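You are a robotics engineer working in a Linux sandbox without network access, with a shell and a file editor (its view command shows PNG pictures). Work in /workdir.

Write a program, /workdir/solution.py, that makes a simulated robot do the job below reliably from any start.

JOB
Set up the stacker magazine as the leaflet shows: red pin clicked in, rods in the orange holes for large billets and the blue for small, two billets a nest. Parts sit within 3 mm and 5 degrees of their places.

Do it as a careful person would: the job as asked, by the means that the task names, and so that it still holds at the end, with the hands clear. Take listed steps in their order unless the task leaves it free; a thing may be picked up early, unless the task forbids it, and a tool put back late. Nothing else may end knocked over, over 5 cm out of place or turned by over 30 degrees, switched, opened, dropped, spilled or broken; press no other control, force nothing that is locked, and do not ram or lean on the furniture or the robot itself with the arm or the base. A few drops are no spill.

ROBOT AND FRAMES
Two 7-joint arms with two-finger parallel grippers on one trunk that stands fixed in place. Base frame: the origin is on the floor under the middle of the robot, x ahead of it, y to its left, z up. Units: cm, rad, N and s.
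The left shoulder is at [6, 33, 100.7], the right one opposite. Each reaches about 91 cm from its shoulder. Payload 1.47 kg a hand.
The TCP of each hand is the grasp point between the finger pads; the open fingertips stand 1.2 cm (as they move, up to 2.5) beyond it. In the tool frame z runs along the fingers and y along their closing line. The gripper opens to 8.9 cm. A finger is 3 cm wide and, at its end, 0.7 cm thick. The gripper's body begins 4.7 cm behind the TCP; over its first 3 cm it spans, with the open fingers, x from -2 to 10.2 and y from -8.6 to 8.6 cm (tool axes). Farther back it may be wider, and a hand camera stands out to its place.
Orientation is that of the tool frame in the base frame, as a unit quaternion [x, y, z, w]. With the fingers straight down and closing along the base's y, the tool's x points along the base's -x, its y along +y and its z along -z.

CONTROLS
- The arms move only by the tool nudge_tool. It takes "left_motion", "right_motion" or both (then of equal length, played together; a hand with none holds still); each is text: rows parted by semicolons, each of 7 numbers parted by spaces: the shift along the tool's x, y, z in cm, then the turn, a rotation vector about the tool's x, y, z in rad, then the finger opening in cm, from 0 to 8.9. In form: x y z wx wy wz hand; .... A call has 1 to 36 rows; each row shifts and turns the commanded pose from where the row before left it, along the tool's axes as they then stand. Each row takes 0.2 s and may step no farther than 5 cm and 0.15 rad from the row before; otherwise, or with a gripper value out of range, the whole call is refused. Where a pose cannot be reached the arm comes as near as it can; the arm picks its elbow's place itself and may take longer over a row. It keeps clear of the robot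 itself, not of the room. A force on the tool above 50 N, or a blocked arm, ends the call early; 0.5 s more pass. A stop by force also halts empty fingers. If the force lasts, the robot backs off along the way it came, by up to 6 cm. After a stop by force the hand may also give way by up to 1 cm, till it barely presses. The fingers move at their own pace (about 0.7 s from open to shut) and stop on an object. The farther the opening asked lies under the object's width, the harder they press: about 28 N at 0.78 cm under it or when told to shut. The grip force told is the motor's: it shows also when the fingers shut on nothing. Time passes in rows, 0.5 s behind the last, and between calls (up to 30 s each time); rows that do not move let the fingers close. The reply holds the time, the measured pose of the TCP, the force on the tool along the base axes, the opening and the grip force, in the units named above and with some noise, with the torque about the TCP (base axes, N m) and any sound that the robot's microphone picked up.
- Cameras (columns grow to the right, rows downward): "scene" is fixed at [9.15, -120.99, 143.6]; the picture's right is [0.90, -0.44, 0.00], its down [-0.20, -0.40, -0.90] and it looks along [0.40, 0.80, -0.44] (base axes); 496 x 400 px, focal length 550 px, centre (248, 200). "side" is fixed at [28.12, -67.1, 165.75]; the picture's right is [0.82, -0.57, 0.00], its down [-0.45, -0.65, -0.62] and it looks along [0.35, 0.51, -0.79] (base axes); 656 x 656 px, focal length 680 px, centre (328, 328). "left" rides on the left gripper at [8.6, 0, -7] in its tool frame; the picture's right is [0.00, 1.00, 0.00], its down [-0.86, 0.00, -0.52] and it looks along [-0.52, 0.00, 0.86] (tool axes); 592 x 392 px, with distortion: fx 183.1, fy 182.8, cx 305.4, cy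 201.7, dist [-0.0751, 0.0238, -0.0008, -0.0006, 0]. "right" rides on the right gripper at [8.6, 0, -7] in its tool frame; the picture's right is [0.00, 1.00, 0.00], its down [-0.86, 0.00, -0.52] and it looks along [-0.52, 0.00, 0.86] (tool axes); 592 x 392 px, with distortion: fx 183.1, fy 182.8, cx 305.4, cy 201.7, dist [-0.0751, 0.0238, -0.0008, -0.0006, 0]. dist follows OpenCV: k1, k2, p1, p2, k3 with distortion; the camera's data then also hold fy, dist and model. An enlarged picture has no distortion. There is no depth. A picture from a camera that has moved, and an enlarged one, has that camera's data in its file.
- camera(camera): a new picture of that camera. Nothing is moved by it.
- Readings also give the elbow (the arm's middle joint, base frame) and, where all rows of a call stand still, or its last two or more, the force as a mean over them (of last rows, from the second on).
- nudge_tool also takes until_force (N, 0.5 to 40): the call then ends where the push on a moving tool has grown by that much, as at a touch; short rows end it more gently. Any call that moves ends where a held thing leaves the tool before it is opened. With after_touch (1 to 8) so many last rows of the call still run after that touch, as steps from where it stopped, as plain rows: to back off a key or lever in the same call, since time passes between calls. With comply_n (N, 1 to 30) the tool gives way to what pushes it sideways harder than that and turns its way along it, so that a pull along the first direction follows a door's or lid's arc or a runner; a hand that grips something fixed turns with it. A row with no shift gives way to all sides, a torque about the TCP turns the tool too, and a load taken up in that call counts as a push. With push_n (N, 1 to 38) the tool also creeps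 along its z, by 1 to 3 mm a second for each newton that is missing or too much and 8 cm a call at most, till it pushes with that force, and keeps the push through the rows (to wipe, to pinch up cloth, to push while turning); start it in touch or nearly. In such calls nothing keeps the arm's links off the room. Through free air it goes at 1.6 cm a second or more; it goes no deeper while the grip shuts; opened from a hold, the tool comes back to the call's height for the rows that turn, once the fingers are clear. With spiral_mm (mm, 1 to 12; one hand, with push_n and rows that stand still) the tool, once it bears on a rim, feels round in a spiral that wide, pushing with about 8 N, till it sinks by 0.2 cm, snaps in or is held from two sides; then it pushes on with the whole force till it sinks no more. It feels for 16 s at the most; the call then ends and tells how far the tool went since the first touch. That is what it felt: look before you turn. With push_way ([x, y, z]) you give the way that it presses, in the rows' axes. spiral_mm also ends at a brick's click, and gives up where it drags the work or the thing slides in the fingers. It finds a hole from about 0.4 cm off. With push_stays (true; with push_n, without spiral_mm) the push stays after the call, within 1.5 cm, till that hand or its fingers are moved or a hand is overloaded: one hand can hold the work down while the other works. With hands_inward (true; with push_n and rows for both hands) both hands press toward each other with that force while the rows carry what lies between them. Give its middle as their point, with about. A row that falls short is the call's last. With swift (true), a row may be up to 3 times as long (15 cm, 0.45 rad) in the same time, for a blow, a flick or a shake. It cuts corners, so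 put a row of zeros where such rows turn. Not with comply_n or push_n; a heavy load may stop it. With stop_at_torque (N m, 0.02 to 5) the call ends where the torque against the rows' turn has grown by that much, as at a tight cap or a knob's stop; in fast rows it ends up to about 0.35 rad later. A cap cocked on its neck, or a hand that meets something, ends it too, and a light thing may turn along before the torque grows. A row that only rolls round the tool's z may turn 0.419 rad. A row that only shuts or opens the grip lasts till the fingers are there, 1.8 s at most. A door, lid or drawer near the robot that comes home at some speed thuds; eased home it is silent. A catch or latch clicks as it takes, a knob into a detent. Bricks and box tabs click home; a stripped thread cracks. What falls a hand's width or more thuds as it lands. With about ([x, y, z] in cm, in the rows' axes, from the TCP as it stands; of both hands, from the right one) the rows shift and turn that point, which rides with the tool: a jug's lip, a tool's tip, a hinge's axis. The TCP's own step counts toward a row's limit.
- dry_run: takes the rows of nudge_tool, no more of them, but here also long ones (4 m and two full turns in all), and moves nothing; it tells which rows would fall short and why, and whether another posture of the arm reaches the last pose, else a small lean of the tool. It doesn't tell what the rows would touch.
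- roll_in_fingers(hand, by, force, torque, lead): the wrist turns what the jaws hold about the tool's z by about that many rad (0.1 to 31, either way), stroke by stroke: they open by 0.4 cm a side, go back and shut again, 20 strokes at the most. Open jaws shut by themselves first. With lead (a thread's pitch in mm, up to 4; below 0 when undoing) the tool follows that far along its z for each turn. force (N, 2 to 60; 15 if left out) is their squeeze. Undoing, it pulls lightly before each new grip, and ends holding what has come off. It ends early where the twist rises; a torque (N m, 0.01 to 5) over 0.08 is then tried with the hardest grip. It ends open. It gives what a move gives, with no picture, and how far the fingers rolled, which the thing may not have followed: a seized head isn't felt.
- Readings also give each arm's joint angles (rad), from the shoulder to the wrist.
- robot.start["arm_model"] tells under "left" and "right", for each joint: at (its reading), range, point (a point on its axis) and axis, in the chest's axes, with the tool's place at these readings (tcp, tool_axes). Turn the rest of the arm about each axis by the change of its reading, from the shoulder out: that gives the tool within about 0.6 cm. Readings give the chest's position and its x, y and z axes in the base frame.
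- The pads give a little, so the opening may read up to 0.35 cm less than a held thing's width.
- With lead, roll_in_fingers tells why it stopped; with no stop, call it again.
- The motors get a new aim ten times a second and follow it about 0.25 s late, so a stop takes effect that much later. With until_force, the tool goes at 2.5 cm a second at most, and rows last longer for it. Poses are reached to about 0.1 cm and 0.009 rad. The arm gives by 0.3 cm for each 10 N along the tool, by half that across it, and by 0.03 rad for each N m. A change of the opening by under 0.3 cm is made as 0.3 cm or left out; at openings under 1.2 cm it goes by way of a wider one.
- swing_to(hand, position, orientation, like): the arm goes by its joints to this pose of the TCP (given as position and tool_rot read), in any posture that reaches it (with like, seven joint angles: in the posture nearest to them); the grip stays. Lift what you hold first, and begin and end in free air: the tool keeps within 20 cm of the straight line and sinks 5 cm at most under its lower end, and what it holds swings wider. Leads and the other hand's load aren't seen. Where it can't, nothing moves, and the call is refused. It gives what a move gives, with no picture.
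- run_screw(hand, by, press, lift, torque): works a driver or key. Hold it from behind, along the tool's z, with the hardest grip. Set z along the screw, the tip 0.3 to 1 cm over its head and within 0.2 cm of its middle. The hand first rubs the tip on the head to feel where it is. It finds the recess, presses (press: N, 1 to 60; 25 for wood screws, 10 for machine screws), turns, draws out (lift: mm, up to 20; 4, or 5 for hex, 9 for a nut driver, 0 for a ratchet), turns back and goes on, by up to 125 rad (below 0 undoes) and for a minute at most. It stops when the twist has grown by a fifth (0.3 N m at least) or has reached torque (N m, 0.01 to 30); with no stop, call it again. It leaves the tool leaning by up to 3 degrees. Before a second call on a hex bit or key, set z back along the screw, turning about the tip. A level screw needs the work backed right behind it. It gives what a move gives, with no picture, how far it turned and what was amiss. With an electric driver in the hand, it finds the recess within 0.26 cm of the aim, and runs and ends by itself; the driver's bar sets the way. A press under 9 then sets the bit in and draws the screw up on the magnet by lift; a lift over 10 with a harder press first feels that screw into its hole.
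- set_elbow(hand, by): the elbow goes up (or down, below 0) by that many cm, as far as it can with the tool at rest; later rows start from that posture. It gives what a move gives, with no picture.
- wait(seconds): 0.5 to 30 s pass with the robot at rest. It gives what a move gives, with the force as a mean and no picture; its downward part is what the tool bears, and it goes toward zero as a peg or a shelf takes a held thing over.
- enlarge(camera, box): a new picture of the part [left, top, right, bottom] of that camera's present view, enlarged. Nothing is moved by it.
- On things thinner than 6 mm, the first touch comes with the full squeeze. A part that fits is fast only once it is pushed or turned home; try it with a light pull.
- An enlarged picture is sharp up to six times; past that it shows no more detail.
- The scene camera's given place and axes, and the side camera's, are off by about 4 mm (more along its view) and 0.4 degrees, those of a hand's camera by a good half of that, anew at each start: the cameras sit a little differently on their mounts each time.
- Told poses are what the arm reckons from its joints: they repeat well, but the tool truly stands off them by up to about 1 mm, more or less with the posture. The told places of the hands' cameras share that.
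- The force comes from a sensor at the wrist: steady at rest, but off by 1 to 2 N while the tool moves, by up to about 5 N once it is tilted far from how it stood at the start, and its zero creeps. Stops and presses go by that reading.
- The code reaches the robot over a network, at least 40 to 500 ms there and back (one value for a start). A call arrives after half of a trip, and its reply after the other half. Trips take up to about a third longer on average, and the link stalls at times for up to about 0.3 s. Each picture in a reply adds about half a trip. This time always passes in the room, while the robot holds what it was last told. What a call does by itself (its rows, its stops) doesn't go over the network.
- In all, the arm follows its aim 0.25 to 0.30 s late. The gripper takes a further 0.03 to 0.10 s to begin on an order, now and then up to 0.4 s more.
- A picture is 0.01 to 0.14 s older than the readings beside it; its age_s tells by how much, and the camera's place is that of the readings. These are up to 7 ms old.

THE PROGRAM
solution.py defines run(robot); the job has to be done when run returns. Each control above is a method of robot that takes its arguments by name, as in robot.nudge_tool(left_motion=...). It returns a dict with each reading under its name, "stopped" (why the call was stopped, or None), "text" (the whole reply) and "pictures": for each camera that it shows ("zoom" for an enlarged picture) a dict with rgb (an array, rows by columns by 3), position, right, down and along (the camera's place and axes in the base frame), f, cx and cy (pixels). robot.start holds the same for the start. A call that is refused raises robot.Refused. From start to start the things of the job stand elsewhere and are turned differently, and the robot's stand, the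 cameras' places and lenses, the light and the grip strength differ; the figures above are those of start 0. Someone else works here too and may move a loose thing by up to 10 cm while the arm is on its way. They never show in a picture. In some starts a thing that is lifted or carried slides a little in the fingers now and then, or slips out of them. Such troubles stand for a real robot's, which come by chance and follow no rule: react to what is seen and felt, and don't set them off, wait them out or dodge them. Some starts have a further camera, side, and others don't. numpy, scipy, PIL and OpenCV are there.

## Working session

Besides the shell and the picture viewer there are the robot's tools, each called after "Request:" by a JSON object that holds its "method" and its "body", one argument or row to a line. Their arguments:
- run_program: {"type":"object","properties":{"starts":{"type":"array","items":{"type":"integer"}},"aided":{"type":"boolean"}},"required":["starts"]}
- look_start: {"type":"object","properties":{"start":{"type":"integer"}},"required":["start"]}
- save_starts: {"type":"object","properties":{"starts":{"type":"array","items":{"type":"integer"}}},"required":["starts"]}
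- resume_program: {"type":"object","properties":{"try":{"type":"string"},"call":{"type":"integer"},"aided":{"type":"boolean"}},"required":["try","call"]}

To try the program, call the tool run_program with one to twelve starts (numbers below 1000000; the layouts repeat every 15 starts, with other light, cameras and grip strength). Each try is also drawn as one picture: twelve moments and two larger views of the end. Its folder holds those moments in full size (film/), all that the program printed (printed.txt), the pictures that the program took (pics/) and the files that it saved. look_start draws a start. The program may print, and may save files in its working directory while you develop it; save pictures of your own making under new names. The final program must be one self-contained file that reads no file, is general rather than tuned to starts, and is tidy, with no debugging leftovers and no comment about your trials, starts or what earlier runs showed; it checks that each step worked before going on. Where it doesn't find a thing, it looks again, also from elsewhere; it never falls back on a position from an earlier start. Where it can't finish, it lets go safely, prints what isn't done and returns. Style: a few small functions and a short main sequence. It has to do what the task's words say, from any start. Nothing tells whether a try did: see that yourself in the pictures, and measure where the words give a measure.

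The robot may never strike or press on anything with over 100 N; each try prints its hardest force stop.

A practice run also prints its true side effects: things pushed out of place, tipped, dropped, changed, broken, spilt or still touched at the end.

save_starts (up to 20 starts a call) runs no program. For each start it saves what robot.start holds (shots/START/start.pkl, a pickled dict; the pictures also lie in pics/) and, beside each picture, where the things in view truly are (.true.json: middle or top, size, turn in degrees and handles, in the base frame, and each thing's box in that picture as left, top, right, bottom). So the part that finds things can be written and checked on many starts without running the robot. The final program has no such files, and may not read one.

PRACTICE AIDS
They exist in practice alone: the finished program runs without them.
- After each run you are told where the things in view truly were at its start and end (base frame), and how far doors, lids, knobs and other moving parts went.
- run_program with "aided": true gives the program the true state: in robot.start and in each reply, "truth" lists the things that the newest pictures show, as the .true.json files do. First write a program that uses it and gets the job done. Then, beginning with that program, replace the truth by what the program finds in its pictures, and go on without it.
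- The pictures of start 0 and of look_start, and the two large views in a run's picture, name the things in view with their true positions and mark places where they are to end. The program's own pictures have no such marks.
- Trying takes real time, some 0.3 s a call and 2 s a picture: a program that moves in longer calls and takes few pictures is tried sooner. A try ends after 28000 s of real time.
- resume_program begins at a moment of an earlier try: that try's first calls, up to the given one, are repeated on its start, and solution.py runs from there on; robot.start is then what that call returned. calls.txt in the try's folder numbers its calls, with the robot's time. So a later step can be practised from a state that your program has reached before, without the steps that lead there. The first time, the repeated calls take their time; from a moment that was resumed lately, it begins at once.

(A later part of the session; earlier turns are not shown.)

```bash
cd /workdir; ls; ls runs/007_start30 | head -80; cat runs/007_start30/log.txt | cut -c1-260 | head -200
```

```text
data
dev
pics
runs
shots
solution.py
src
start0
tmp
calls.txt
film
film.png
log.txt
pics
printed.txt
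s004.pkl
s006.pkl
s009.pkl
s011.pkl
s013.pkl
s015.pkl
s017.pkl
s020.pkl
s022.pkl
s024.pkl
s030.pkl
s032.pkl
s035.pkl
s037.pkl
s042.pkl
s044.pkl
s047.pkl
s049.pkl
s051.pkl
s064.pkl
s071.pkl
s087.pkl
s094.pkl
s099.pkl
s101.pkl
s108.pkl
s113.pkl
s115.pkl
s122.pkl
s127.pkl
s129.pkl
s136.pkl
s141.pkl
s143.pkl
s150.pkl
s156.pkl
s159.pkl
solution.py
      #1 t6 r [ 40.   -33.01 105.76] y20 t10 w8.88/8.9 F [-0.  0.  0.]  
      #2 t11 l [ 39.99  33.07 105.71] y-20 t10 w8.88/8.9 F [-0. -0. -0.]  
      #3 t13 r [ 62.05 -23.99 107.65] y0 t30 w8.88/8.9 F [-0. -0. -0.]  
      #4 shot right
      #5 t16 r [ 65.96 -42.07 107.69] y-0 t30 w8.88/8.9 F [-0. -0.  0.]  
      #6 shot right
      #7 t18 r [ 39.9  -32.99 105.57] y20 t10 w8.88/8.9 F [-0. -0.  0.]  
      #8 t20 l [ 62.01  23.91 107.67] y-0 t30 w8.88/8.9 F [-0.  0.  0.]  
      #9 shot left
      #10 t22 l [ 65.93  42.02 107.64] y0 t30 w8.88/8.9 F [ 0. -0.  0.]  
      #11 shot left
plate 0.74 [72.25 -8.5  77.58  0.  ]
      #12 t29 l [66.74  0.37 92.74] y-103 t25 w8.88/8.9 F [-0. -0. -0.]  
      #13 shot left
      #14 t32 l [66.89  0.41 92.61] y-28 t45 w8.88/8.9 F [-0.  1.  0.]  
      #15 shot left
      #16 t36 l [66.82  0.43 92.52] y47 t25 w8.88/8.9 F [ 0. -0.  0.]  
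      #17 shot left
calibrate [ 0.07  0.02  0.28  0.   -0.    0.   71.95 -8.37 77.28 -0.  ] [16, 17, 24, 16] 0.21
calibrate [ 0.07  0.01  0.29  0.   -0.    0.   71.95 -8.37 77.26 -0.  ] [16, 17, 24, 16] 0.19
      #18 t41 l [ 40.02  33.13 105.58] y-20 t10 w8.88/8.9 F [ 0. -0. -0.]  
      #19 t44 r [ 69.36 -15.3   92.66] y-60 t25 w8.88/8.9 F [ 0. -0.  0.]  
      #20 shot right
      #21 t48 r [ 69.43 -15.33  92.55] y16 t45 w8.88/8.9 F [-0.  0.  0.]  
      #22 shot right
      #23 t51 r [ 69.32 -15.34  92.55] y91 t25 w8.88/8.9 F [-0.  0.  0.]  
      #24 shot right
calibrate [ 0.01  0.17  0.25 -0.   -0.    0.   72.06 -8.59 77.61  0.  ] [24, 16, 17, 24, 17] 0.3
calibrate [ 0.01  0.16  0.24 -0.   -0.    0.   72.06 -8.59 77.63  0.  ] [24, 16, 17, 24, 17] 0.29
rack 0.83 [69.91 24.12 83.64  0.  ]
stock pin 1 -0.31 [66.3 -2.7] -0.34 [66.6 -0.9] 0.89 [79.8 40.1] 0.32 [91.8 48.4] 0.91 [79.8 40.3] 0.41 [94.1 49. ]
stock rod 12 0.84 [63.  19.5] 0.84 [63.  24.1] 0.90 [63.  28.7] 0.82 [67.6 19.5] 0.86 [67.6 24.1] 0.87 [67.6 28.7] 0.86 [72.2 19.5] 0.79 [72.2 24.1] 0.89 [72.2 28.7] 0.86 [76.8 19.5] 0.85 [76.8 24.1] 0.85 [76.8 28.7]
stock large billet 4 0.95 [ 67.7 -35.6] 0.95 [ 55.5 -30.2] 0.95 [ 84.6 -39.7] 0.94 [ 54.8 -40.1]
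stock small billet 2 0.93 [ 64.4 -55. ] 0.93 [ 57.  -16.6]
label 228.59
label -247.84
label 154.86
      #25 t62 r [ 39.89 -32.89 105.68] y20 t10 w8.88/8.9 F [ 0. -0.  0.]  
      #26 t66 l [73.83 36.97 92.76] y-26 t27 w8.88/8.8 F [-0. -0. -0.]  stopped in row 13 (left hand): the arm was blocked (forearm on something outside); the commanded pose is now the measured one the left forearm leant on something, up to 32 N stops so far: 
TROUBLE the left hand was stopped on its way
      #27 t67 l [73.82 36.97 92.74] y-26 t27 w8.88/8.9 F [ 0. -0. -0.]   stops so far: 1
      #28 t70 l [ 39.98  32.99 105.72] y-20 t10 w8.88/8.9 F [-0. -0. -0.]   stops so far: 1
      #29 t72 r [ 62.06 -23.96 107.69] y-0 t30 w8.88/8.9 F [-0. -0.  0.]   stops so far: 1
      #30 shot right
      #31 t74 r [ 65.99 -42.04 107.62] y0 t30 w8.88/8.9 F [-0. -0.  0.]   stops so far: 1
      #32 shot right
      #33 t77 r [ 40.06 -33.02 105.62] y20 t10 w8.88/8.9 F [-0.  0.  0.]   stops so far: 1
      #34 t79 l [ 61.95  24.01 107.66] y-0 t30 w8.88/8.9 F [-0.  0. -0.]   stops so far: 1
      #35 shot left
      #36 t81 l [ 65.98  41.95 107.74] y0 t30 w8.88/8.9 F [ 0. -0. -0.]   stops so far: 1
      #37 shot left
stock pin 1 -0.34 [66.3 -2.7] -0.34 [66.4 -3.5] 0.90 [79.8 40.1] 0.25 [91.8 48.5] 0.90 [79.8 40.3] 0.42 [94. 49.]
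stock rod 12 0.86 [63.  19.5] 0.87 [63.  24.1] 0.87 [63.  28.7] 0.84 [67.6 19.5] 0.84 [67.6 24.1] 0.86 [67.6 28.7] 0.82 [72.2 19.5] 0.83 [72.2 24.1] 0.86 [72.2 28.7] 0.86 [76.8 19.5] 0.85 [76.8 24.1] 0.89 [76.8 28.7]
stock large billet 4 0.95 [ 67.5 -35.6] 0.94 [ 55.5 -30.2] 0.94 [ 54.8 -40.1] 0.94 [ 84.5 -39.7]
stock small billet 2 0.93 [ 64.2 -55. ] 0.90 [ 57.  -16.6]
      #38 t88 l [72.81 40.16 97.02] y-17 t29 w8.88/8.8 F [-0. -0. -0.]  stopped in row 6 (left hand): the arm was blocked (forearm on something outside); the commanded pose is now the measured one the left forearm leant on something, up to 39 N hardest press o
TROUBLE the left hand was stopped on its way
      #39 t89 l [72.8  40.17 97.01] y-17 t29 w8.88/8.9 F [-0. -0. -0.]   hardest press of base, trunk or arm so far: 39 N stops so far: 2
      #40 t92 l [ 39.96  32.98 105.58] y-20 t10 w8.88/8.9 F [-0. -0. -0.]   hardest press of base, trunk or arm so far: 39 N stops so far: 2
      #41 t94 r [ 61.97 -23.92 107.6 ] y-0 t30 w8.88/8.9 F [-0. -0.  1.]   hardest press of base, trunk or arm so far: 39 N stops so far: 2
      #42 shot right
      #43 t96 r [ 65.99 -42.08 107.73] y-0 t30 w8.88/8.9 F [-0. -0.  1.]   hardest press of base, trunk or arm so far: 39 N stops so far: 2
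      #44 shot right
      #45 t99 r [ 39.98 -33.   105.7 ] y20 t10 w8.88/8.9 F [-0. -0.  0.]   hardest press of base, trunk or arm so far: 39 N stops so far: 2
      #46 t101 l [ 61.97  23.85 107.88] y-0 t30 w8.88/8.9 F [ 0. -0. -0.]   hardest press of base, trunk or arm so far: 39 N stops so far: 2
      #47 shot left
      #48 t103 l [ 66.01  42.07 107.8 ] y-0 t30 w8.88/8.9 F [ 0. -0. -0.]   hardest press of base, trunk or arm so far: 39 N stops so far: 2
      #49 shot left
stock pin 1 -0.32 [66.3 -2.7] -0.34 [66.4 -3.5] 0.89 [79.8 40.1] 0.31 [91.8 48.4] 0.90 [79.8 40.3] 0.40 [94.4 49. ]
stock rod 12 0.85 [63.  19.5] 0.83 [63.  24.1] 0.90 [63.  28.7] 0.84 [67.6 19.5] 0.82 [67.6 24.1] 0.87 [67.6 28.7] 0.83 [72.2 19.5] 0.88 [72.2 24.1] 0.89 [72.2 28.7] 0.86 [76.8 19.5] 0.84 [76.8 24.1] 0.87 [76.8 28.7]
stock large billet 4 0.95 [ 55.5 -30.2] 0.94 [ 84.3 -39.7] 0.94 [ 67.5 -35.6] 0.94 [ 54.8 -40.1]
stock small billet 2 0.92 [ 57.  -16.7] 0.92 [ 64.2 -55. ]
      #50 t110 l [78.21 38.48 91.08] y-27 t29 w8.88/8.8 F [-0. -0. -0.]   hardest press of base, trunk or arm so far: 39 N stops so far: 2
      #51 shot left
   pin [79.83 40.28 75.44] 0.94 [79.93 40.23 75.44] 63.0
MOVE left pin [79.93 40.23 75.44] y-27 t30 w 4.6 -> [58.81 -8.48 75.44] y-90 t30 rise 0.0 cost 4.12 STAGE real 122
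      #52 t114 l [78.44 38.46 91.33] y-27 t30 w6.81/6.8 F [ 0. -0. -0.]   hardest press of base, trunk or arm so far: 39 N stops so far: 2
      #53 t115 l [78.41 38.4  81.77] y-27 t30 w6.81/6.8 F [0. 0. 0.]   hardest press of base, trunk or arm so far: 39 N stops so far: 2
      #54 t118 l [78.36 38.4  77.28] y-27 t30 w6.81/6.8 F [ 0. -0.  0.] {'until_force': 6}  hardest press of base, trunk or arm so far: 39 N stops so far: 2
      #55 t119 l [78.44 38.39 77.3 ] y-27 t30 w4.59/3.7 F [ 0. -0.  0.]   hardest press of base, trunk or arm so far: 39 N stops so far: 2
      #56 t121 l [78.37 38.52 91.23] y-27 t30 w4.59/3.7 F [ 0. -0. -1.]   hardest press of base, trunk or arm so far: 39 N stops so far: 2
      #57 t125 l [56.58 -8.02 91.18] y-90 t30 w4.59/3.7 F [ 0. -0. -0.]   hardest press of base, trunk or arm so far: 39 N stops so far: 2
      #58 t126 l [56.44 -8.01 81.24] y-90 t30 w4.51/3.7 F [ 0. -0. -0.]   hardest press of base, trunk or arm so far: 39 N stops so far: 2
      #59 t126 l [56.43 -7.99 81.1 ] y-90 t30 w3.66/3.7 F [ 0. -0. -0.] {'until_force': 6} stopped in row 1 (left hand): the held thing left the tool; the commanded pose is now the measured one hardest press of base, trunk or arm so far: 39 N stops so far: 2 s
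   put: short by [-0.08 -0.    3.8 ]
      #60 t128 l [56.43 -7.99 81.1 ] y-90 t30 w5.48/5.5 F [ 0. -0. -0.]   hardest press of base, trunk or arm so far: 39 N stops so far: 2
      #61 t129 l [56.42 -7.98 91.31] y-90 t30 w5.48/5.5 F [ 0. -0. -0.]   hardest press of base, trunk or arm so far: 39 N stops so far: 2
      #62 t133 l [ 40.05  33.02 105.68] y-20 t10 w5.48/5.5 F [ 0. -0. -0.]   hardest press of base, trunk or arm so far: 39 N stops so far: 2
      #63 t136 r [59.28 -8.4  91.18] y-0 t-15 w6.47/6.5 F [-0.  0.  0.]   hardest press of base, trunk or arm so far: 39 N stops so far: 2
      #64 shot right
   pin [58.81 -8.48 75.44] 0.82 [59.11 -8.58 75.44] 0.0
MOVE right pin [59.11 -8.58 75.44] y-0 t-15 w 2.4 -> [66.26 -2.76 80.24] y30 t75 rise 0.0 cost 5.52  real 149
      #65 t138 r [59.63 -8.69 91.23] y-0 t-15 w4.48/4.5 F [-0.  0.  0.]   hardest press of base, trunk or arm so far: 39 N stops so far: 2
      #66 t139 r [59.66 -8.5  81.81] y-0 t-15 w4.48/4.5 F [0. 0. 0.]   hardest press of base, trunk or arm so far: 39 N stops so far: 2
      #67 t142 r [59.63 -8.53 77.34] y0 t-15 w4.48/4.5 F [ 0. -0.  0.] {'until_force': 6}  hardest press of base, trunk or arm so far: 39 N stops so far: 2
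      #68 t143 r [59.63 -8.55 77.33] y0 t-15 w2.44/1.5 F [0. 0. 0.]   hardest press of base, trunk or arm so far: 39 N stops so far: 2
      #69 t145 r [59.62 -8.59 91.29] y0 t-15 w2.44/1.5 F [0. 0. 0.]   hardest press of base, trunk or arm so far: 39 N stops so far: 2
      #70 t148 r [64.61 -3.72 91.25] y30 t75 w2.44/1.5 F [-1.  0.  1.]   hardest press of base, trunk or arm so far: 39 N stops so far: 2
      #71 shot right
   pin [66.24 -2.77 90.73] 0.77 [66.49 -2.72 90.73] 0.0
   aim: held off (tool) [0.06 0.08 0.23] drift 0 2
      #72 t150 r [64.44 -3.75 84.79] y30 t75 w2.44/1.5 F [-1.  0.  1.]   hardest press of base, trunk or arm so far: 39 N stops so far: 2
      #73 t152 r [64.39 -3.71 82.34] y30 t76 w2.44/1.5 F [-1.  0.  1.] {'until_force': 14} stopped in row 2 (right hand): the force on the tool changed by as much as was asked; the commanded pose now lies on the row's line, as far along as the tool got hardest
   put: short by [0.01 0.05 1.58]
      #74 t153 r [64.3  -3.82 82.16] y30 t75 w2.44/1.5 F [-2. -1.  4.] {'push_n': 12}  hardest press of base, trunk or arm so far: 39 N stops so far: 2
   push12 [-0.08 -0.06  1.4 ]
      #75 t156 r [64.32 -3.81 81.08] y30 t76 w2.44/1.5 F [-1. -0.  2.] {'push_n': 10, 'spiral_mm': 5} stopped in row 1 (right hand): it sank and bears again, or is held from two sides; the commanded pose is now the measured one the right tool went since the fi
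   spiral: short by [-0.06 -0.05  0.32]
      #76 t157 r [64.31 -3.81 81.07] y30 t76 w3.37/3.3 F [-1.  0.  1.]   hardest press of base, trunk or arm so far: 39 N stops so far: 2
      #77 t158 r [64.36 -3.84 91.27] y30 t75 w3.37/3.3 F [-1. -0.  1.]   hardest press of base, trunk or arm so far: 39 N stops so far: 2
      #78 t162 r [66.44 -2.68 91.22] y27 t27 w0.00/0.0 F [-0. -0.  0.]   hardest press of base, trunk or arm so far: 39 N stops so far: 2
      #79 t163 r [66.44 -2.64 85.61] y27 t27 w0.00/0.0 F [-0.  0.  0.]   hardest press of base, trunk or arm so far: 39 N stops so far: 2
      #80 t165 r [66.62 -2.59 83.21] y27 t27 w0.00/0.0 F [-1. -1.  6.] {'until_force': 8}  hardest press of base, trunk or arm so far: 39 N stops so far: 2
   press: touch [0.09 0.03 0.07]
      #81 t166 r [66.64 -2.6  83.21] y27 t27 w0.00/0.0 F [-2. -1.  9.] {'push_n': 10}  hardest press of base, trunk or arm so far: 39 N stops so far: 2
   press 10 [0.11 0.02 0.07]
      #82 t167 r [66.65 -2.56 83.19] y27 t28 w0.00/0.0 F [-2. -2. 19.] {'push_n': 20}  hardest press of base, trunk or arm so far: 39 N stops so far: 2
   press 20 [0.12 0.06 0.05]
      #83 t168 r [66.66 -2.56 83.13] y27 t28 w0.00/0.0 F [-4. -2. 33.] {'push_n': 35}  hardest press of base, trunk or arm so far: 39 N stops so far: 2
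   press 35 [ 0.13  0.06 -0.01]
      #84 t170 r [66.72 -2.59 88.98] y27 t27 w0.00/0.0 F [-0. -0.  0.]   hardest press of base, trunk or arm so far: 39 N stops so far: 2
      #85 t174 r [ 39.81 -32.94 105.56] y20 t10 w0.00/0.0 F [ 0.  0. -0.]   hardest press of base, trunk or arm so far: 39 N stops so far: 2
      #86 t177 l [76.28 28.84 91.19] y-15 t30 w4.66/4.7 F [-0. -0. -0.]   hardest press of base, trunk or arm so far: 39 N stops so far: 2
      #87 shot left
   circle [76.81 28.72 83.64] off [ 0.09 -0.04] r 0.595 of 0.60 score 0.94 share 1.00 True
MOVE left rod [76.9  28.68 83.64] y-15 t30 w 1.2 -> [75.31  2.96 84.44] y-23 t30 rise 0.0 cost -6.71  real 198
      #88 t179 l [76.35 28.78 91.27] y-15 t30 w2.66/2.7 F [-0. -1. -0.]   hardest press of base, trunk or arm so far: 39 N stops so far: 2
      #89 t180 l [76.31 28.83 87.94] y-15 t30 w2.66/2.7 F [ 0. -0.  0.]   hardest press of base, trunk or arm so far: 39 N stops so far: 2
      #90 t182 l [76.41 28.82 83.52] y-15 t30 w2.66/2.7 F [-0. -1. -0.] {'until_force': 6}  hardest press of base, trunk or arm so far: 39 N stops so far: 2
      #91 t184 l [76.42 28.82 83.55] y-15 t30 w1.18/0.3 F [-0. -1.  0.]   hardest press of base, trunk or arm so far: 39 N stops so far: 2
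      #92 t185 l [76.4  28.77 95.01] y-15 t30 w1.18/0.3 F [ 0. -1. -1.]   hardest press of base, trunk or arm so far: 39 N stops so far: 2
      #93 t188 l [74.92  3.23 94.99] y-22 t30 w1.18/0.3 F [ 0. -1. -1.]   hardest press of base, trunk or arm so far: 39 N stops so far: 2
      #94 shot left
   circle [75.38  3.04 95.08] off [0.09 0.02] r 0.558 of 0.60 score 0.51 share 0.77 True
   aim: held off (tool) [ 0.07 -0.05  0.04] drift [0.03 0.18 0.  ] 10
      #95 t189 l [74.76  3.3  88.26] y-22 t30 w1.18/0.3 F [ 0. -1. -1.]   hardest press of base, trunk or arm so far: 39 N stops so far: 2
      #96 t192 l [74.84  3.25 84.36] y-23 t30 w1.18/0.3 F [-0. -1.  3.] {'until_force': 14}  hardest press of base, trunk or arm so far: 39 N stops so far: 2
   put: short by [ 0.05 -0.06  0.01]
      #97 t193 l [74.75  3.31 84.04] y-23 t30 w2.11/2.1 F [ 0. -0.  0.]   hardest press of base, trunk or arm so far: 39 N stops so far: 2
      #98 t194 l [74.83  3.33 91.25] y-23 t30 w2.11/2.1 F [-0. -0. -0.]   hardest press of base, trunk or arm so far: 39 N stops so far: 2
      #99 shot left
   circle [75.31  2.96 84.44] off [-0.2   1.02] r 0.442 of 0.60 score 0.63 share 0.82 False
NOT SEEN IN PLACE
      #100 t198 l [76.27 24.28 91.26] y-15 t30 w4.74/4.7 F [-0. -1.  0.]   hardest press of base, trunk or arm so far: 39 N stops so far: 2
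      #101 shot left
   circle [76.81 24.12 83.64] off [ 0.09 -0.11] r 0.593 of 0.60 score 0.93 share 1.00 True
MOVE left rod [76.9  24.02 83.64] y-15 t30 w 1.2 -> [72.01  6.26 84.44] y-23 t30 rise 0.0 cost -6.41  real 226
      #102 t199 l [76.36 24.17 91.3 ] y-15 t30 w2.74/2.7 F [-0. -0.  0.]   hardest press of base, trunk or arm so far: 39 N stops so far: 2
      #103 t200 l [76.36 24.11 87.9 ] y-15 t30 w2.74/2.7 F [ 0. -0.  0.]   hardest press of base, trunk or arm so far: 39 N stops so far: 2
      #104 t202 l [76.4  24.11 83.46] y-15 t30 w2.74/2.7 F [ 0. -1.  0.] {'until_force': 6}  hardest press of base, trunk or arm so far: 39 N stops so far: 2
      #105 t204 l [76.42 24.13 83.5 ] y-15 t30 w1.18/0.3 F [ 0. -1.  0.]   hardest press of base, trunk or arm so far: 39 N stops so far: 2
      #106 t205 l [76.36 24.1  95.07] y-15 t30 w1.18/0.3 F [ 0. -1. -1.]   hardest press of base, trunk or arm so far: 39 N stops so far: 2
      #107 t208 l [71.55  6.49 94.96] y-23 t30 w1.18/0.3 F [ 0. -1. -1.]   hardest press of base, trunk or arm so far: 39 N stops so far: 2
      #108 shot left
   circle [72.   6.3 95.1] off [0.12 0.05] r 0.558 of 0.60 score 0.45 share 0.87 True
   aim: held off (tool) [ 0.08 -0.09  0.04] drift [0.   0.18 0.  ] 11
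      #109 t209 l [71.47  6.52 88.36] y-23 t30 w1.18/0.3 F [ 0. -0. -1.]   hardest press of base, trunk or arm so far: 39 N stops so far: 2
      #110 t212 l [71.46  6.61 84.31] y-23 t30 w1.18/0.3 F [ 0. -1.  5.] {'until_force': 14}  hardest press of base, trunk or arm so far: 39 N stops so far: 2
   put: short by [0.02 0.03 0.01]
      #111 t213 l [71.44  6.61 84.3 ] y-22 t30 w2.07/2.1 F [ 0. -1. -0.]   hardest press of base, trunk or arm so far: 39 N stops so far: 2
      #112 t214 l [71.39  6.55 90.88] y-23 t30 w2.07/2.1 F [ 0. -1. -0.]   hardest press of base, trunk or arm so far: 39 N stops so far: 2
      #113 shot left
   circle [72.01  6.26 84.44] off [0.01 0.11] r 0.592 of 0.60 score 0.79 share 1.00 True
      #114 t218 l [71.67 28.94 91.31] y-15 t30 w4.66/4.7 F [ 0. -0. -0.]   hardest press of base, trunk or arm so far: 39 N stops so far: 2
      #115 shot left
   circle [72.21 28.72 83.64] off [ 0.12 -0.07] r 0.595 of 0.60 score 0.92 share 1.00 True
MOVE left rod [72.33 28.65 83.64] y-15 t30 w 1.2 -> [72.01 -0.34 84.44] y-30 t30 rise 0.0 cost -6.37  real 255
      #116 t219 l [71.81 28.73 91.14] y-15 t30 w2.66/2.7 F [ 0. -1. -0.]   hardest press of base, trunk or arm so far: 39 N stops so far: 2
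      #117 t220 l [71.79 28.78 87.93] y-15 t30 w2.66/2.7 F [ 0. -1. -0.]   hardest press of base, trunk or arm so far: 39 N stops so far: 2
      #118 t222 l [71.8  28.87 83.62] y-15 t30 w2.66/2.7 F [ 0. -1. -0.] {'until_force': 6}  hardest press of base, trunk or arm so far: 39 N stops so far: 2
      #119 t224 l [71.79 28.85 83.63] y-15 t30 w1.18/0.3 F [ 0. -1.  0.]   hardest press of base, trunk or arm so far: 39 N stops so far: 2
      #120 t225 l [71.75 28.91 94.96] y-15 t30 w1.18/0.3 F [ 0. -1. -1.]   hardest press of base, trunk or arm so far: 39 N stops so far: 2
      #121 t228 l [71.53 -0.13 95.14] y-30 t30 w1.18/0.3 F [ 0. -0. -1.]   hardest press of base, trunk or arm so far: 39 N stops so far: 2
      #122 shot left
   circle [72.02 -0.41 95.15] off [0.02 0.13] r 0.507 of 0.60 score 0.49 share 0.87 True
   aim: held off (tool) [-0.04 -0.13 -0.02] drift [0.   0.15 0.  ] 12
      #123 t230 l [71.5  -0.03 88.43] y-30 t30 w1.18/0.3 F [ 0. -1. -1.]   hardest press of base, trunk or arm so far: 39 N stops so far: 2
      #124 t232 l [71.57 -0.07 84.42] y-30 t30 w1.18/0.3 F [-2.  0.  4.] {'until_force': 14}  hardest press of base, trunk or arm so far: 39 N stops so far: 2
   put: short by [ 0.08 -0.03 -0.01]
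      #125 t234 l [71.56 -0.06 84.41] y-30 t30 w2.07/2.1 F [ 0. -1. -0.]   hardest press of base, trunk or arm so far: 39 N stops so far: 2
      #126 t235 l [71.49 -0.03 90.82] y-30 t30 w2.07/2.1 F [ 0. -1. -0.]   hardest press of base, trunk or arm so far: 39 N stops so far: 2
      #127 shot left
   circle [72.01 -0.34 84.44] off [0.01 0.06] r 0.593 of 0.60 score 0.70 share 1.00 True
      #128 t238 l [76.27 19.57 91.28] y-7 t30 w4.66/4.7 F [ 0. -0. -0.]   hardest press of base, trunk or arm so far: 39 N stops so far: 2
      #129 shot left
   circle [76.81 19.52 83.64] off [ 0.13 -0.04] r 0.590 of 0.60 score 0.93 share 1.00 True
MOVE left rod [76.94 19.48 83.64] y-8 t30 w 1.2 -> [68.71  2.96 84.44] y-23 t30 rise 0.0 cost -6.15  real 282
      #130 t239 l [76.41 19.61 91.25] y-8 t30 w2.66/2.7 F [ 0. -0. -0.]   hardest press of base, trunk or arm so far: 39 N stops so far: 2
      #131 t240 l [76.3  19.49 87.88] y-7 t30 w2.66/2.7 F [-0. -1.  0.]   hardest press of base, trunk or arm so far: 39 N stops so far: 2
      #132 t243 l [76.44 19.53 83.56] y-8 t30 w2.66/2.7 F [ 0. -1. -0.] {'until_force': 6}  hardest press of base, trunk or arm so far: 39 N stops so far: 2
      #133 t244 l [76.44 19.54 83.57] y-7 t30 w1.18/0.3 F [ 0. -1.  0.]   hardest press of base, trunk or arm so far: 39 N stops so far: 2
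      #134 t245 l [76.36 19.58 95.11] y-8 t30 w1.18/0.3 F [ 0. -1. -1.]   hardest press of base, trunk or arm so far: 39 N stops so far: 2
      #135 t248 l [68.27  3.07 94.9 ] y-23 t30 w1.18/0.3 F [-0. -0. -1.]   hardest press of base, trunk or arm so far: 39 N stops so far: 2
      #136 shot left
   circle [68.73  2.88 94.97] off [0.04 0.08] r 0.557 of 0.60 score 0.53 share 0.80 True
   aim: held off (tool) [ 0.01 -0.09  0.  ] drift [-0.06  0.21  0.  ] 13
      #137 t249 l [68.18  3.32 88.39] y-23 t30 w1.18/0.3 F [ 0. -0. -1.]   hardest press of base, trunk or arm so far: 39 N stops so far: 2
      #138 t252 l [68.21  3.24 84.37] y-23 t30 w1.18/0.3 F [-1. -0.  4.] {'until_force': 14}  hardest press of base, trunk or arm so far: 39 N stops so far: 2
   put: short by [ 0.07 -0.04 -0.  ]
      #139 t253 l [68.21  3.24 84.36] y-23 t30 w2.07/2.1 F [ 0. -0.  0.]   hardest press of base, trunk or arm so far: 39 N stops so far: 2
```

```bash
cd /workdir; wc -l src/*.py dev/*.py; cat src/a_head.py src/b_vision.py src/c_world.py
```

```text
   89 src/a_head.py
  140 src/b_vision.py
  117 src/c_world.py
  117 src/d_arm.py
  173 src/e_plan.py
  135 src/f_find.py
  161 src/g_act.py
   71 dev/base.py
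    5 dev/build.py
   24 dev/devtail.py
   12 dev/lib.py
   32 dev/m1.py
   48 dev/m2.py
   25 dev/m3.py
   14 dev/m4.py
   25 dev/pins.py
   15 dev/sheet.py
   16 dev/t1.py
   19 dev/t2.py
   13 dev/t3.py
   38 dev/t4.py
   31 dev/t5.py
   20 dev/t6.py
   23 dev/t7.py
 1363 total
"""Sets up the stacker magazine: the red pin, four guide rods a nest, then two layers of billets."""
import math
from dataclasses import dataclass, replace
from functools import cache

import cv2
import numpy as np
from scipy.ndimage import median_filter
from scipy.optimize import least_squares
from scipy.spatial.transform import Rotation

DEG = math.pi / 180
UP = np.array([0.0, 0.0, 1.0])

# Sizes of the fixtures in cm; points on them are counted from their middles.
PLATE_SIZE, RACK_SIZE = (16.0, 35.7, 3.2), (28.0, 14.3, 2.5)
NESTS = np.array([(0, 11.44), (0, 0), (0, -11.44)])
ORANGE = 3.3 * np.array([(1, 0), (0, 1), (0, -1), (-1, 0)])
BLUE = 2.5 * math.sqrt(0.5) * np.array([(1, 1), (1, -1), (-1, 1), (-1, -1)])
RINGS = [(nest + hole, warmth) for nest in NESTS for holes, warmth in ((ORANGE, 1), (BLUE, -1)) for hole in holes]
RED_HOLE, LABEL = (-5.75, 5.72), (-6.1, 0.0)
TABS = [(x, y) for x in (-5.0, 5.0) for y in (-19.2, 19.2)]
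RACK_HOLES = [(4.6 * i, 4.6 * j) for i in (-1.5, -0.5, 0.5, 1.5) for j in (-1, 0, 1)]
HOLE_DEPTH, RACK_DEPTH, PIN_SHAFT = 2.0, 2.1, 1.8
# The pin's head, collar and shaft: paint (1 red, 2 grey) and outline as (distance from the head's end, radius).
PIN_OUTLINE = [(1, [(0, 0.95), (0.3, 1.2), (1.75, 1.2), (2.0, 1.0)]), (1, [(2.0, 0.85), (2.8, 0.85)]),
               (2, [(2.8, 0.5), (4.6, 0.5)])]


@dataclass(frozen=True)
class Kind:
    """A sort of round part. Its grips, best first, are (distance of the pads from its top, its width there)."""
    name: str
    count: int
    radius: float
    length: float
    grips: tuple


PIN = Kind("pin", 1, 1.2, 4.6, ((0.3, 2.4), (-0.25, 2.4), (1.2, 2.4), (5.0, 1.0)))
ROD = Kind("rod", 12, 0.6, 9.0, ((1.1, 1.2),))
LARGE = Kind("large billet", 4, 2.6, 4.0, ((0.5, 5.2),))
SMALL = Kind("small billet", 2, 1.8, 4.0, ((0.3, 3.6),))


@dataclass(eq=False)
class Part:
    """A part, or a place for one: the middle of its top (the pin's head) and the way from foot to top."""
    kind: Kind
    top: np.ndarray
    axis: np.ndarray

    @property
    def lying(self):
        return abs(self.axis[2]) < 0.7

    @property
    def middle(self):
        return self.top - self.axis * self.kind.length / 2

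    @property
    def bearing(self):
        return math.atan2(self.axis[1], self.axis[0])

    @property
    def half_height(self):
        return self.kind.radius if self.lying else self.kind.length / 2


class Trouble(Exception):
    """A step that did not work."""


def heading(yaw):
    return np.stack([np.cos(yaw), np.sin(yaw), np.zeros_like(yaw)], -1)


def turned(points, yaw):
    return np.asarray(points) @ [[math.cos(yaw), math.sin(yaw)], [-math.sin(yaw), math.cos(yaw)]]


def on(pose, point, height=0.0):
    """The place in the base frame of a point on a fixture whose top has the pose (x, y, z, yaw)."""
    return np.append(pose[:2] + turned(point, pose[3]), pose[2] + height)


def apart(a, b):
    return math.dist(a[:2], b[:2])


# ---------------------------------------------------------------- seeing

class View:
    """A hand camera's picture, with the camera's place corrected by its mounting error."""

    def __init__(self, shot, mount):
        axes = np.column_stack([shot["right"], shot["down"], shot["along"]])
        self.shot = shot
        self.origin = shot["position"] + axes @ mount[:3]
        self.axes = axes @ Rotation.from_rotvec(mount[3:]).as_matrix()

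    def pixels(self, points):
        local = (points - self.origin) @ self.axes
        return self.shot["f"] * local[..., :2] / np.maximum(local[..., 2:], 0.1) + (self.shot["cx"], self.shot["cy"])

    def towards(self, points, height):
        """Where the lines of sight to some places pass that height."""
        rays = points - self.origin
        return self.origin + rays * (height - self.origin[2]) / rays[..., 2:]

    def colours(self, points):
        """Logarithms of red, green and blue at a 2-D array of places; NaN outside the picture."""
        pixels = self.pixels(points).astype(np.float32)
        image = np.log(self.shot["rgb"].astype(np.float32) + 15)
        return cv2.remap(image, pixels, None, cv2.INTER_LINEAR, borderValue=(math.nan,) * 3)


def grid(centre, half, step):
    """Places on a level rectangle round the centre, x along the rows and y along the columns."""
    xs, ys = (np.arange(-round(h / step), round(h / step) + 1) * step for h in np.broadcast_to(half, 2))
    return centre + np.stack(np.meshgrid(xs, ys, [0.0], indexing="ij"), -1)[:, :, 0]


def shifted(image, cells):
    """The image moved so that each cell holds what lay so many cells from it."""
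    move = np.float32([[1, 0, -cells[1]], [0, 1, -cells[0]]])
    return cv2.warpAffine(image, move, image.shape[1::-1])


def peak(score):
    return np.unravel_index(np.argmax(score), score.shape)


def tones(colours):
    """Brightness and two hues, weighted so that edges of hue count as much as edges of shade."""
    return colours @ np.float32([[0.33, 1.5, 1], [0.33, 0, -1], [0.33, -1.5, 0]])


def ring_map(view, places, step):
    """How well a painted ring fits at each place: up to 1 for an orange one, down to -1 for a blue one."""
    warmth = np.nan_to_num(np.exp(view.colours(places)) @ np.float32([1, 0, -1]))
    radius = np.linalg.norm(grid(0, 1.25, step), axis=-1)
    ring, disc = np.exp(-((radius - 0.89) / 0.17) ** 2), (radius < 1.26) / np.sum(radius < 1.26)
    kernel = disc * (ring - np.sum(ring * disc))
    spread = cv2.filter2D(warmth ** 2, -1, disc) - cv2.filter2D(warmth, -1, disc) ** 2
    return cv2.filter2D(warmth, -1, kernel) / np.sqrt((np.abs(spread) + 50) * np.sum(kernel * ring))


def edge_maps(view, places, step, count=12):
    """For each of some directions, how surely an edge faces that way at each place (0 to 1)."""
    image = cv2.GaussianBlur(tones(view.colours(places)), (0, 0), 0.8)
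    gx, gy = np.nan_to_num(np.gradient(image, step, axis=(0, 1)))
    xx, xy, yy = (np.sum(a * b, -1) for a, b in ((gx, gx), (gx, gy), (gy, gy)))
    floor = (0.035 / step) ** 2
    for angle in np.arange(count) * math.pi / count:
        facing = (xx - yy) * math.cos(2 * angle) + 2 * xy * math.sin(2 * angle)
        yield angle, np.maximum(facing / (xx + yy + floor), 0) ** 2


def circle_map(view, places, step, radius):
    """The share of a level circle round each place that runs along an edge."""
    return np.mean([shifted(edges, side * radius / step * heading(angle))
                    for angle, edges in edge_maps(view, places, step) for side in (1, -1)], 0)


def best_pose_of(pattern, places, step):
    """Where a pattern of (point, map) collects the most from its maps: that score and the pose."""
    pattern = [(point, cv2.GaussianBlur(cv2.dilate(score, None), (0, 0), 1)) for point, score in pattern]
    found = []
    for yaw in np.arange(-20, 21, 2) * DEG:
        score = np.mean([shifted(score, turned(point, yaw) / step) for point, score in pattern], 0)
        found.append((score.max(), np.append(places[peak(score)], yaw)))
    return max(found, key=lambda item: item[0])


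def fit_circle(view, centre, radius):
    """Fits a level circle to the edge near the given one: centre, radius and the share that lies on the edge."""
    ways = heading(np.arange(60) * 6 * DEG)
    terms = np.column_stack([ways[:, :2], np.ones(len(ways))])
    for reach in (0.3, 0.2):
        offsets = np.arange(-reach, reach, 0.01)
        profile = tones(view.colours(centre + (radius + offsets)[:, None] * ways[:, None]))
        slope = np.gradient(cv2.GaussianBlur(profile, (0, 0), 2.5, sigmaY=0.7), 0.01, axis=1)
        strength = np.nan_to_num(np.linalg.norm(slope, axis=-1))
        edge, clear = offsets[strength.argmax(1)], strength.max(1) > 0.3
        fit = least_squares(lambda p: (terms @ p - edge) * clear, np.zeros(3), loss="cauchy", f_scale=0.03)
        centre, radius = centre + (*fit.x[:2], 0), radius + fit.x[2]
    return centre, radius, np.mean(clear & (np.abs(fit.fun) < 0.07))


def find_circle(view, guess, radius, reach):
    """The middle of a level disc of that radius within reach of the guess, or None."""
    step = 0.03 + radius / 40
    places = grid(guess, reach + radius + 0.2, step)
    score = circle_map(view, places, step, radius) * (np.linalg.norm(places - guess, axis=-1) <= reach)
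    centre, seen_radius, share = fit_circle(view, places[peak(score)], radius)
    good = score.max() > 0.3 and share > 0.55 and abs(seen_radius - radius) < 0.1 + radius / 25
    note('   circle', guess, 'off', (centre - guess)[:2], 'r %.3f of %.2f score %.2f share %.2f' % (seen_radius, radius, score.max(), share), good)  #DEV
    return centre if good else None


def ring_sightings(view, plate):
    """The plate's rings that this view shows clearly, as (point on the plate, where it is seen)."""
    found = []
    for point, warmth in RINGS:
        places = grid(on(plate, point), 2.7, 0.03)
        score = warmth * ring_map(view, places, 0.03)[40:-40, 40:-40]
        if score.max() > 0.75:
            found.append((point, places[40:-40, 40:-40][peak(score)]))
    return found


def calibrate(shots, mount, plate):
    """Fits a camera's mounting error and the plate's pose to the rings in some of its pictures."""
    sightings = [(shot, ring_sightings(View(shot, mount), plate)) for shot in shots]
    sightings = [(shot, [point for point, _ in found], View(shot, mount).pixels(np.array([at for _, at in found])))
                 for shot, found in sightings if len(found) > 5]
    if len(sightings) < 3:
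        raise Trouble("too few of the plate's rings were seen")

    def misfit(p):
        errors = [View(shot, p[:6]).pixels(np.array([on(p[6:], point) for point in points])) - pixels
                  for shot, points, pixels in sightings]
        return np.concatenate([*map(np.ravel, errors), p[:3] / 0.3, p[3:6] / 0.005])

    fit = least_squares(misfit, np.concatenate([mount, plate]), loss="soft_l1", f_scale=0.7)
    note('calibrate', fit.x, [len(s[1]) for s in sightings], np.sqrt(np.mean(fit.fun[:-6]**2)))  #DEV
    return fit.x[:6], fit.x[6:]


# ---------------------------------------------------------------- the bench

class Bench:
    """What is known to be on the bench."""

    def __init__(self, plate):
        self.plate, self.rack = plate, None
        self.height = plate[2] - PLATE_SIZE[2]
        self.leaflet = (np.zeros(1), np.full(1, 1e3))
        self.loose, self.placed = [], []

    def fixtures(self):
        """Upright blocks, as (x, y, top, yaw, half length, half width, radius of the corners)."""
        blocks = [(*pose, size[0] / 2, size[1] / 2, 0) for pose, size in
                  ((self.plate, PLATE_SIZE), (self.rack, RACK_SIZE)) if pose is not None]
        return blocks + [(*on(self.plate, tab, 0.7 - PLATE_SIZE[2]), self.plate[3], 1.2, 1.4, 0) for tab in TABS]

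    def blocks(self, without=None):
        blocks = self.fixtures()
        for part in self.loose + self.placed:
            if part is not without:
                shape = (part.kind.length / 2, part.kind.radius, 0) if part.lying else (0, 0, part.kind.radius)
                blocks.append((*(part.middle + part.half_height * UP), part.bearing, *shape))
        return blocks

    def clearance(self, points, blocks):
        """How far each point is from the blocks and from the leaflet, which leans back from its foot."""
        x, y, z = np.moveaxis(points, -1, 0)
        room = np.interp(y, *self.leaflet) + (z - self.height) * math.tan(20 * DEG) - x - 0.5
        for bx, by, top, yaw, length, width, radius in blocks:
            c, s = math.cos(yaw), math.sin(yaw)
            along, across = np.abs((x - bx) * c + (y - by) * s) - length, np.abs((y - by) * c - (x - bx) * s) - width
            aside = np.hypot(np.maximum(along, 0), np.maximum(across, 0)) + np.minimum(np.maximum(along, across), 0)
            room = np.minimum(room, np.maximum(aside - radius, z - top))
        return room

    def floor(self, place):
        """The height of the bench, plate or rack at a place."""
        tops = [block[2] for block in self.fixtures()[:2]
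                if self.clearance(np.array([*place[:2], self.height]), [block]) < 0]
        return max(tops, default=self.height)

    def hidden(self, view, places):
        """Which of some places lie behind the plate, the rack or the leaflet."""
        behind = np.zeros(places.shape[:-1], bool)
        for block in self.fixtures()[:2]:
            if block[2] > places[..., 2].max():
                behind |= self.clearance(view.towards(places, block[2] - 0.01), [block]) < 0
        return behind


def leaflet_foot(views, bench):
    """For each y, the x at which the white leaflet behind the plate begins."""
    places = grid(on(bench.plate, (22, 0), -PLATE_SIZE[2]), (14, 45), 0.5)
    white = np.zeros(places.shape[:2], np.uint8)
    for view in views:
        plain = np.nanmedian(view.colours(grid(view.origin * (1, 1, 0) + bench.height * UP, 18, 1)).min(-1))
        white |= view.colours(places).min(-1) > plain + 0.45
    _, labels, stats, _ = cv2.connectedComponentsWithStats(white)
    behind_plate = np.bincount(labels[:, 60:-60].ravel(), minlength=len(stats))
    behind_plate[0] = 0
    white = (labels == behind_plate.argmax()) & (behind_plate.max() > 50)
    foot = np.where(white.any(0), places[white.argmax(0), 0, 0], 1e3)
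    return places[0, :, 1], median_filter(foot, 25)


def redness(colours):
    """Red less green, for its brightness: about 0.1 on the bench and 0.6 on the pin."""
    return np.nan_to_num(np.tanh((colours[..., 0] - colours[..., 1]) / 2))


def pin_shadow(view, pin, centre, step, size):
    """The pin as the view would show it on a level grid round the centre: masks of its red and its grey."""
    side = np.cross(pin.axis, UP) if pin.lying else np.array([1.0, 0, 0])
    circle = heading(np.arange(24) * 15 * DEG)[:, :2] @ [side, np.cross(pin.axis, side)]
    image = np.zeros((2 * size + 1,) * 2, np.uint8)
    for paint, outline in PIN_OUTLINE[::1 if (view.origin - pin.middle) @ pin.axis < 0 else -1]:
        points = np.concatenate([pin.top - depth * pin.axis + radius * circle for depth, radius in outline])
        cells = (view.towards(points, centre[2]) - centre)[:, 1::-1] / step + size
        cv2.fillConvexPoly(image, cv2.convexHull(np.int32(cells * 16)), paint, shift=4)
    return np.float32(np.dstack([image == 1, image == 2]))


def fit_pin(view, bench, poses):
    """Shifts each of some poses of the pin to fit the colours; gives the best overlap (0 to 1) and that pin."""
    step, size, centre = 0.05, 75, poses[0].top - 1.3 * poses[0].axis
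    places = grid(centre, 5.5, step)
    colours = view.colours(places)
    ring = np.linalg.norm(view.towards(places, bench.plate[2]) - on(bench.plate, RED_HOLE), axis=-1) < 1.3
    shown = ~(ring | bench.hidden(view, places) | np.isnan(colours[..., 0]))
    red = np.clip((redness(colours) - 0.27) / 0.08, -1, 1) * shown
    coolness = np.nan_to_num(colours[..., 2] - colours[..., 0])
    grey = np.clip((coolness - np.median(coolness) - 0.12) / 0.1, -1, 1) * shown
    evidence, found = np.float32(np.dstack([red, 0.6 * grey])), []
    for pin in poses:
        score = cv2.matchTemplate(evidence, pin_shadow(view, pin, centre, step, size), cv2.TM_CCORR)
        found.append((score.max(), replace(pin, top=pin.top + places[size:-size, size:-size][peak(score)] - centre)))
    score, pin = max(found, key=lambda item: item[0])
    return score / (max(np.sum(red > 0), 4.5 / step ** 2) + 1 / step ** 2), pin


def loose_pin(view, bench, guess):
    """The pin, lying or standing on its head, whose red is near the guess: overlap and pin."""
    floor = np.append(guess[:2], bench.floor(guess))
    poses = [Part(PIN, floor + PIN.radius * UP + 1.3 * axis, axis) for axis in heading(np.arange(120) * 3 * DEG)]
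    return fit_pin(view, bench, poses + [Part(PIN, floor, -UP)])


def pins_in(view, bench):
    """The red patches of a view that could be the pin, as (overlap, pin)."""
    places = grid(on(bench.plate, (0, 0), PIN.radius - PLATE_SIZE[2]), (35, 75), 0.2)
    red = (redness(view.colours(places)) > 0.3) & (bench.clearance(places, []) > 0)
    _, labels, stats, _ = cv2.connectedComponentsWithStats(np.uint8(red))
    patches = [places[labels == n].mean(0) for n, area in enumerate(stats[:, 4] * 0.2 ** 2) if 2.5 < area < 20]
    return [loose_pin(view, bench, view.towards(patch, bench.floor(patch) + PIN.radius)) for patch in patches]
```

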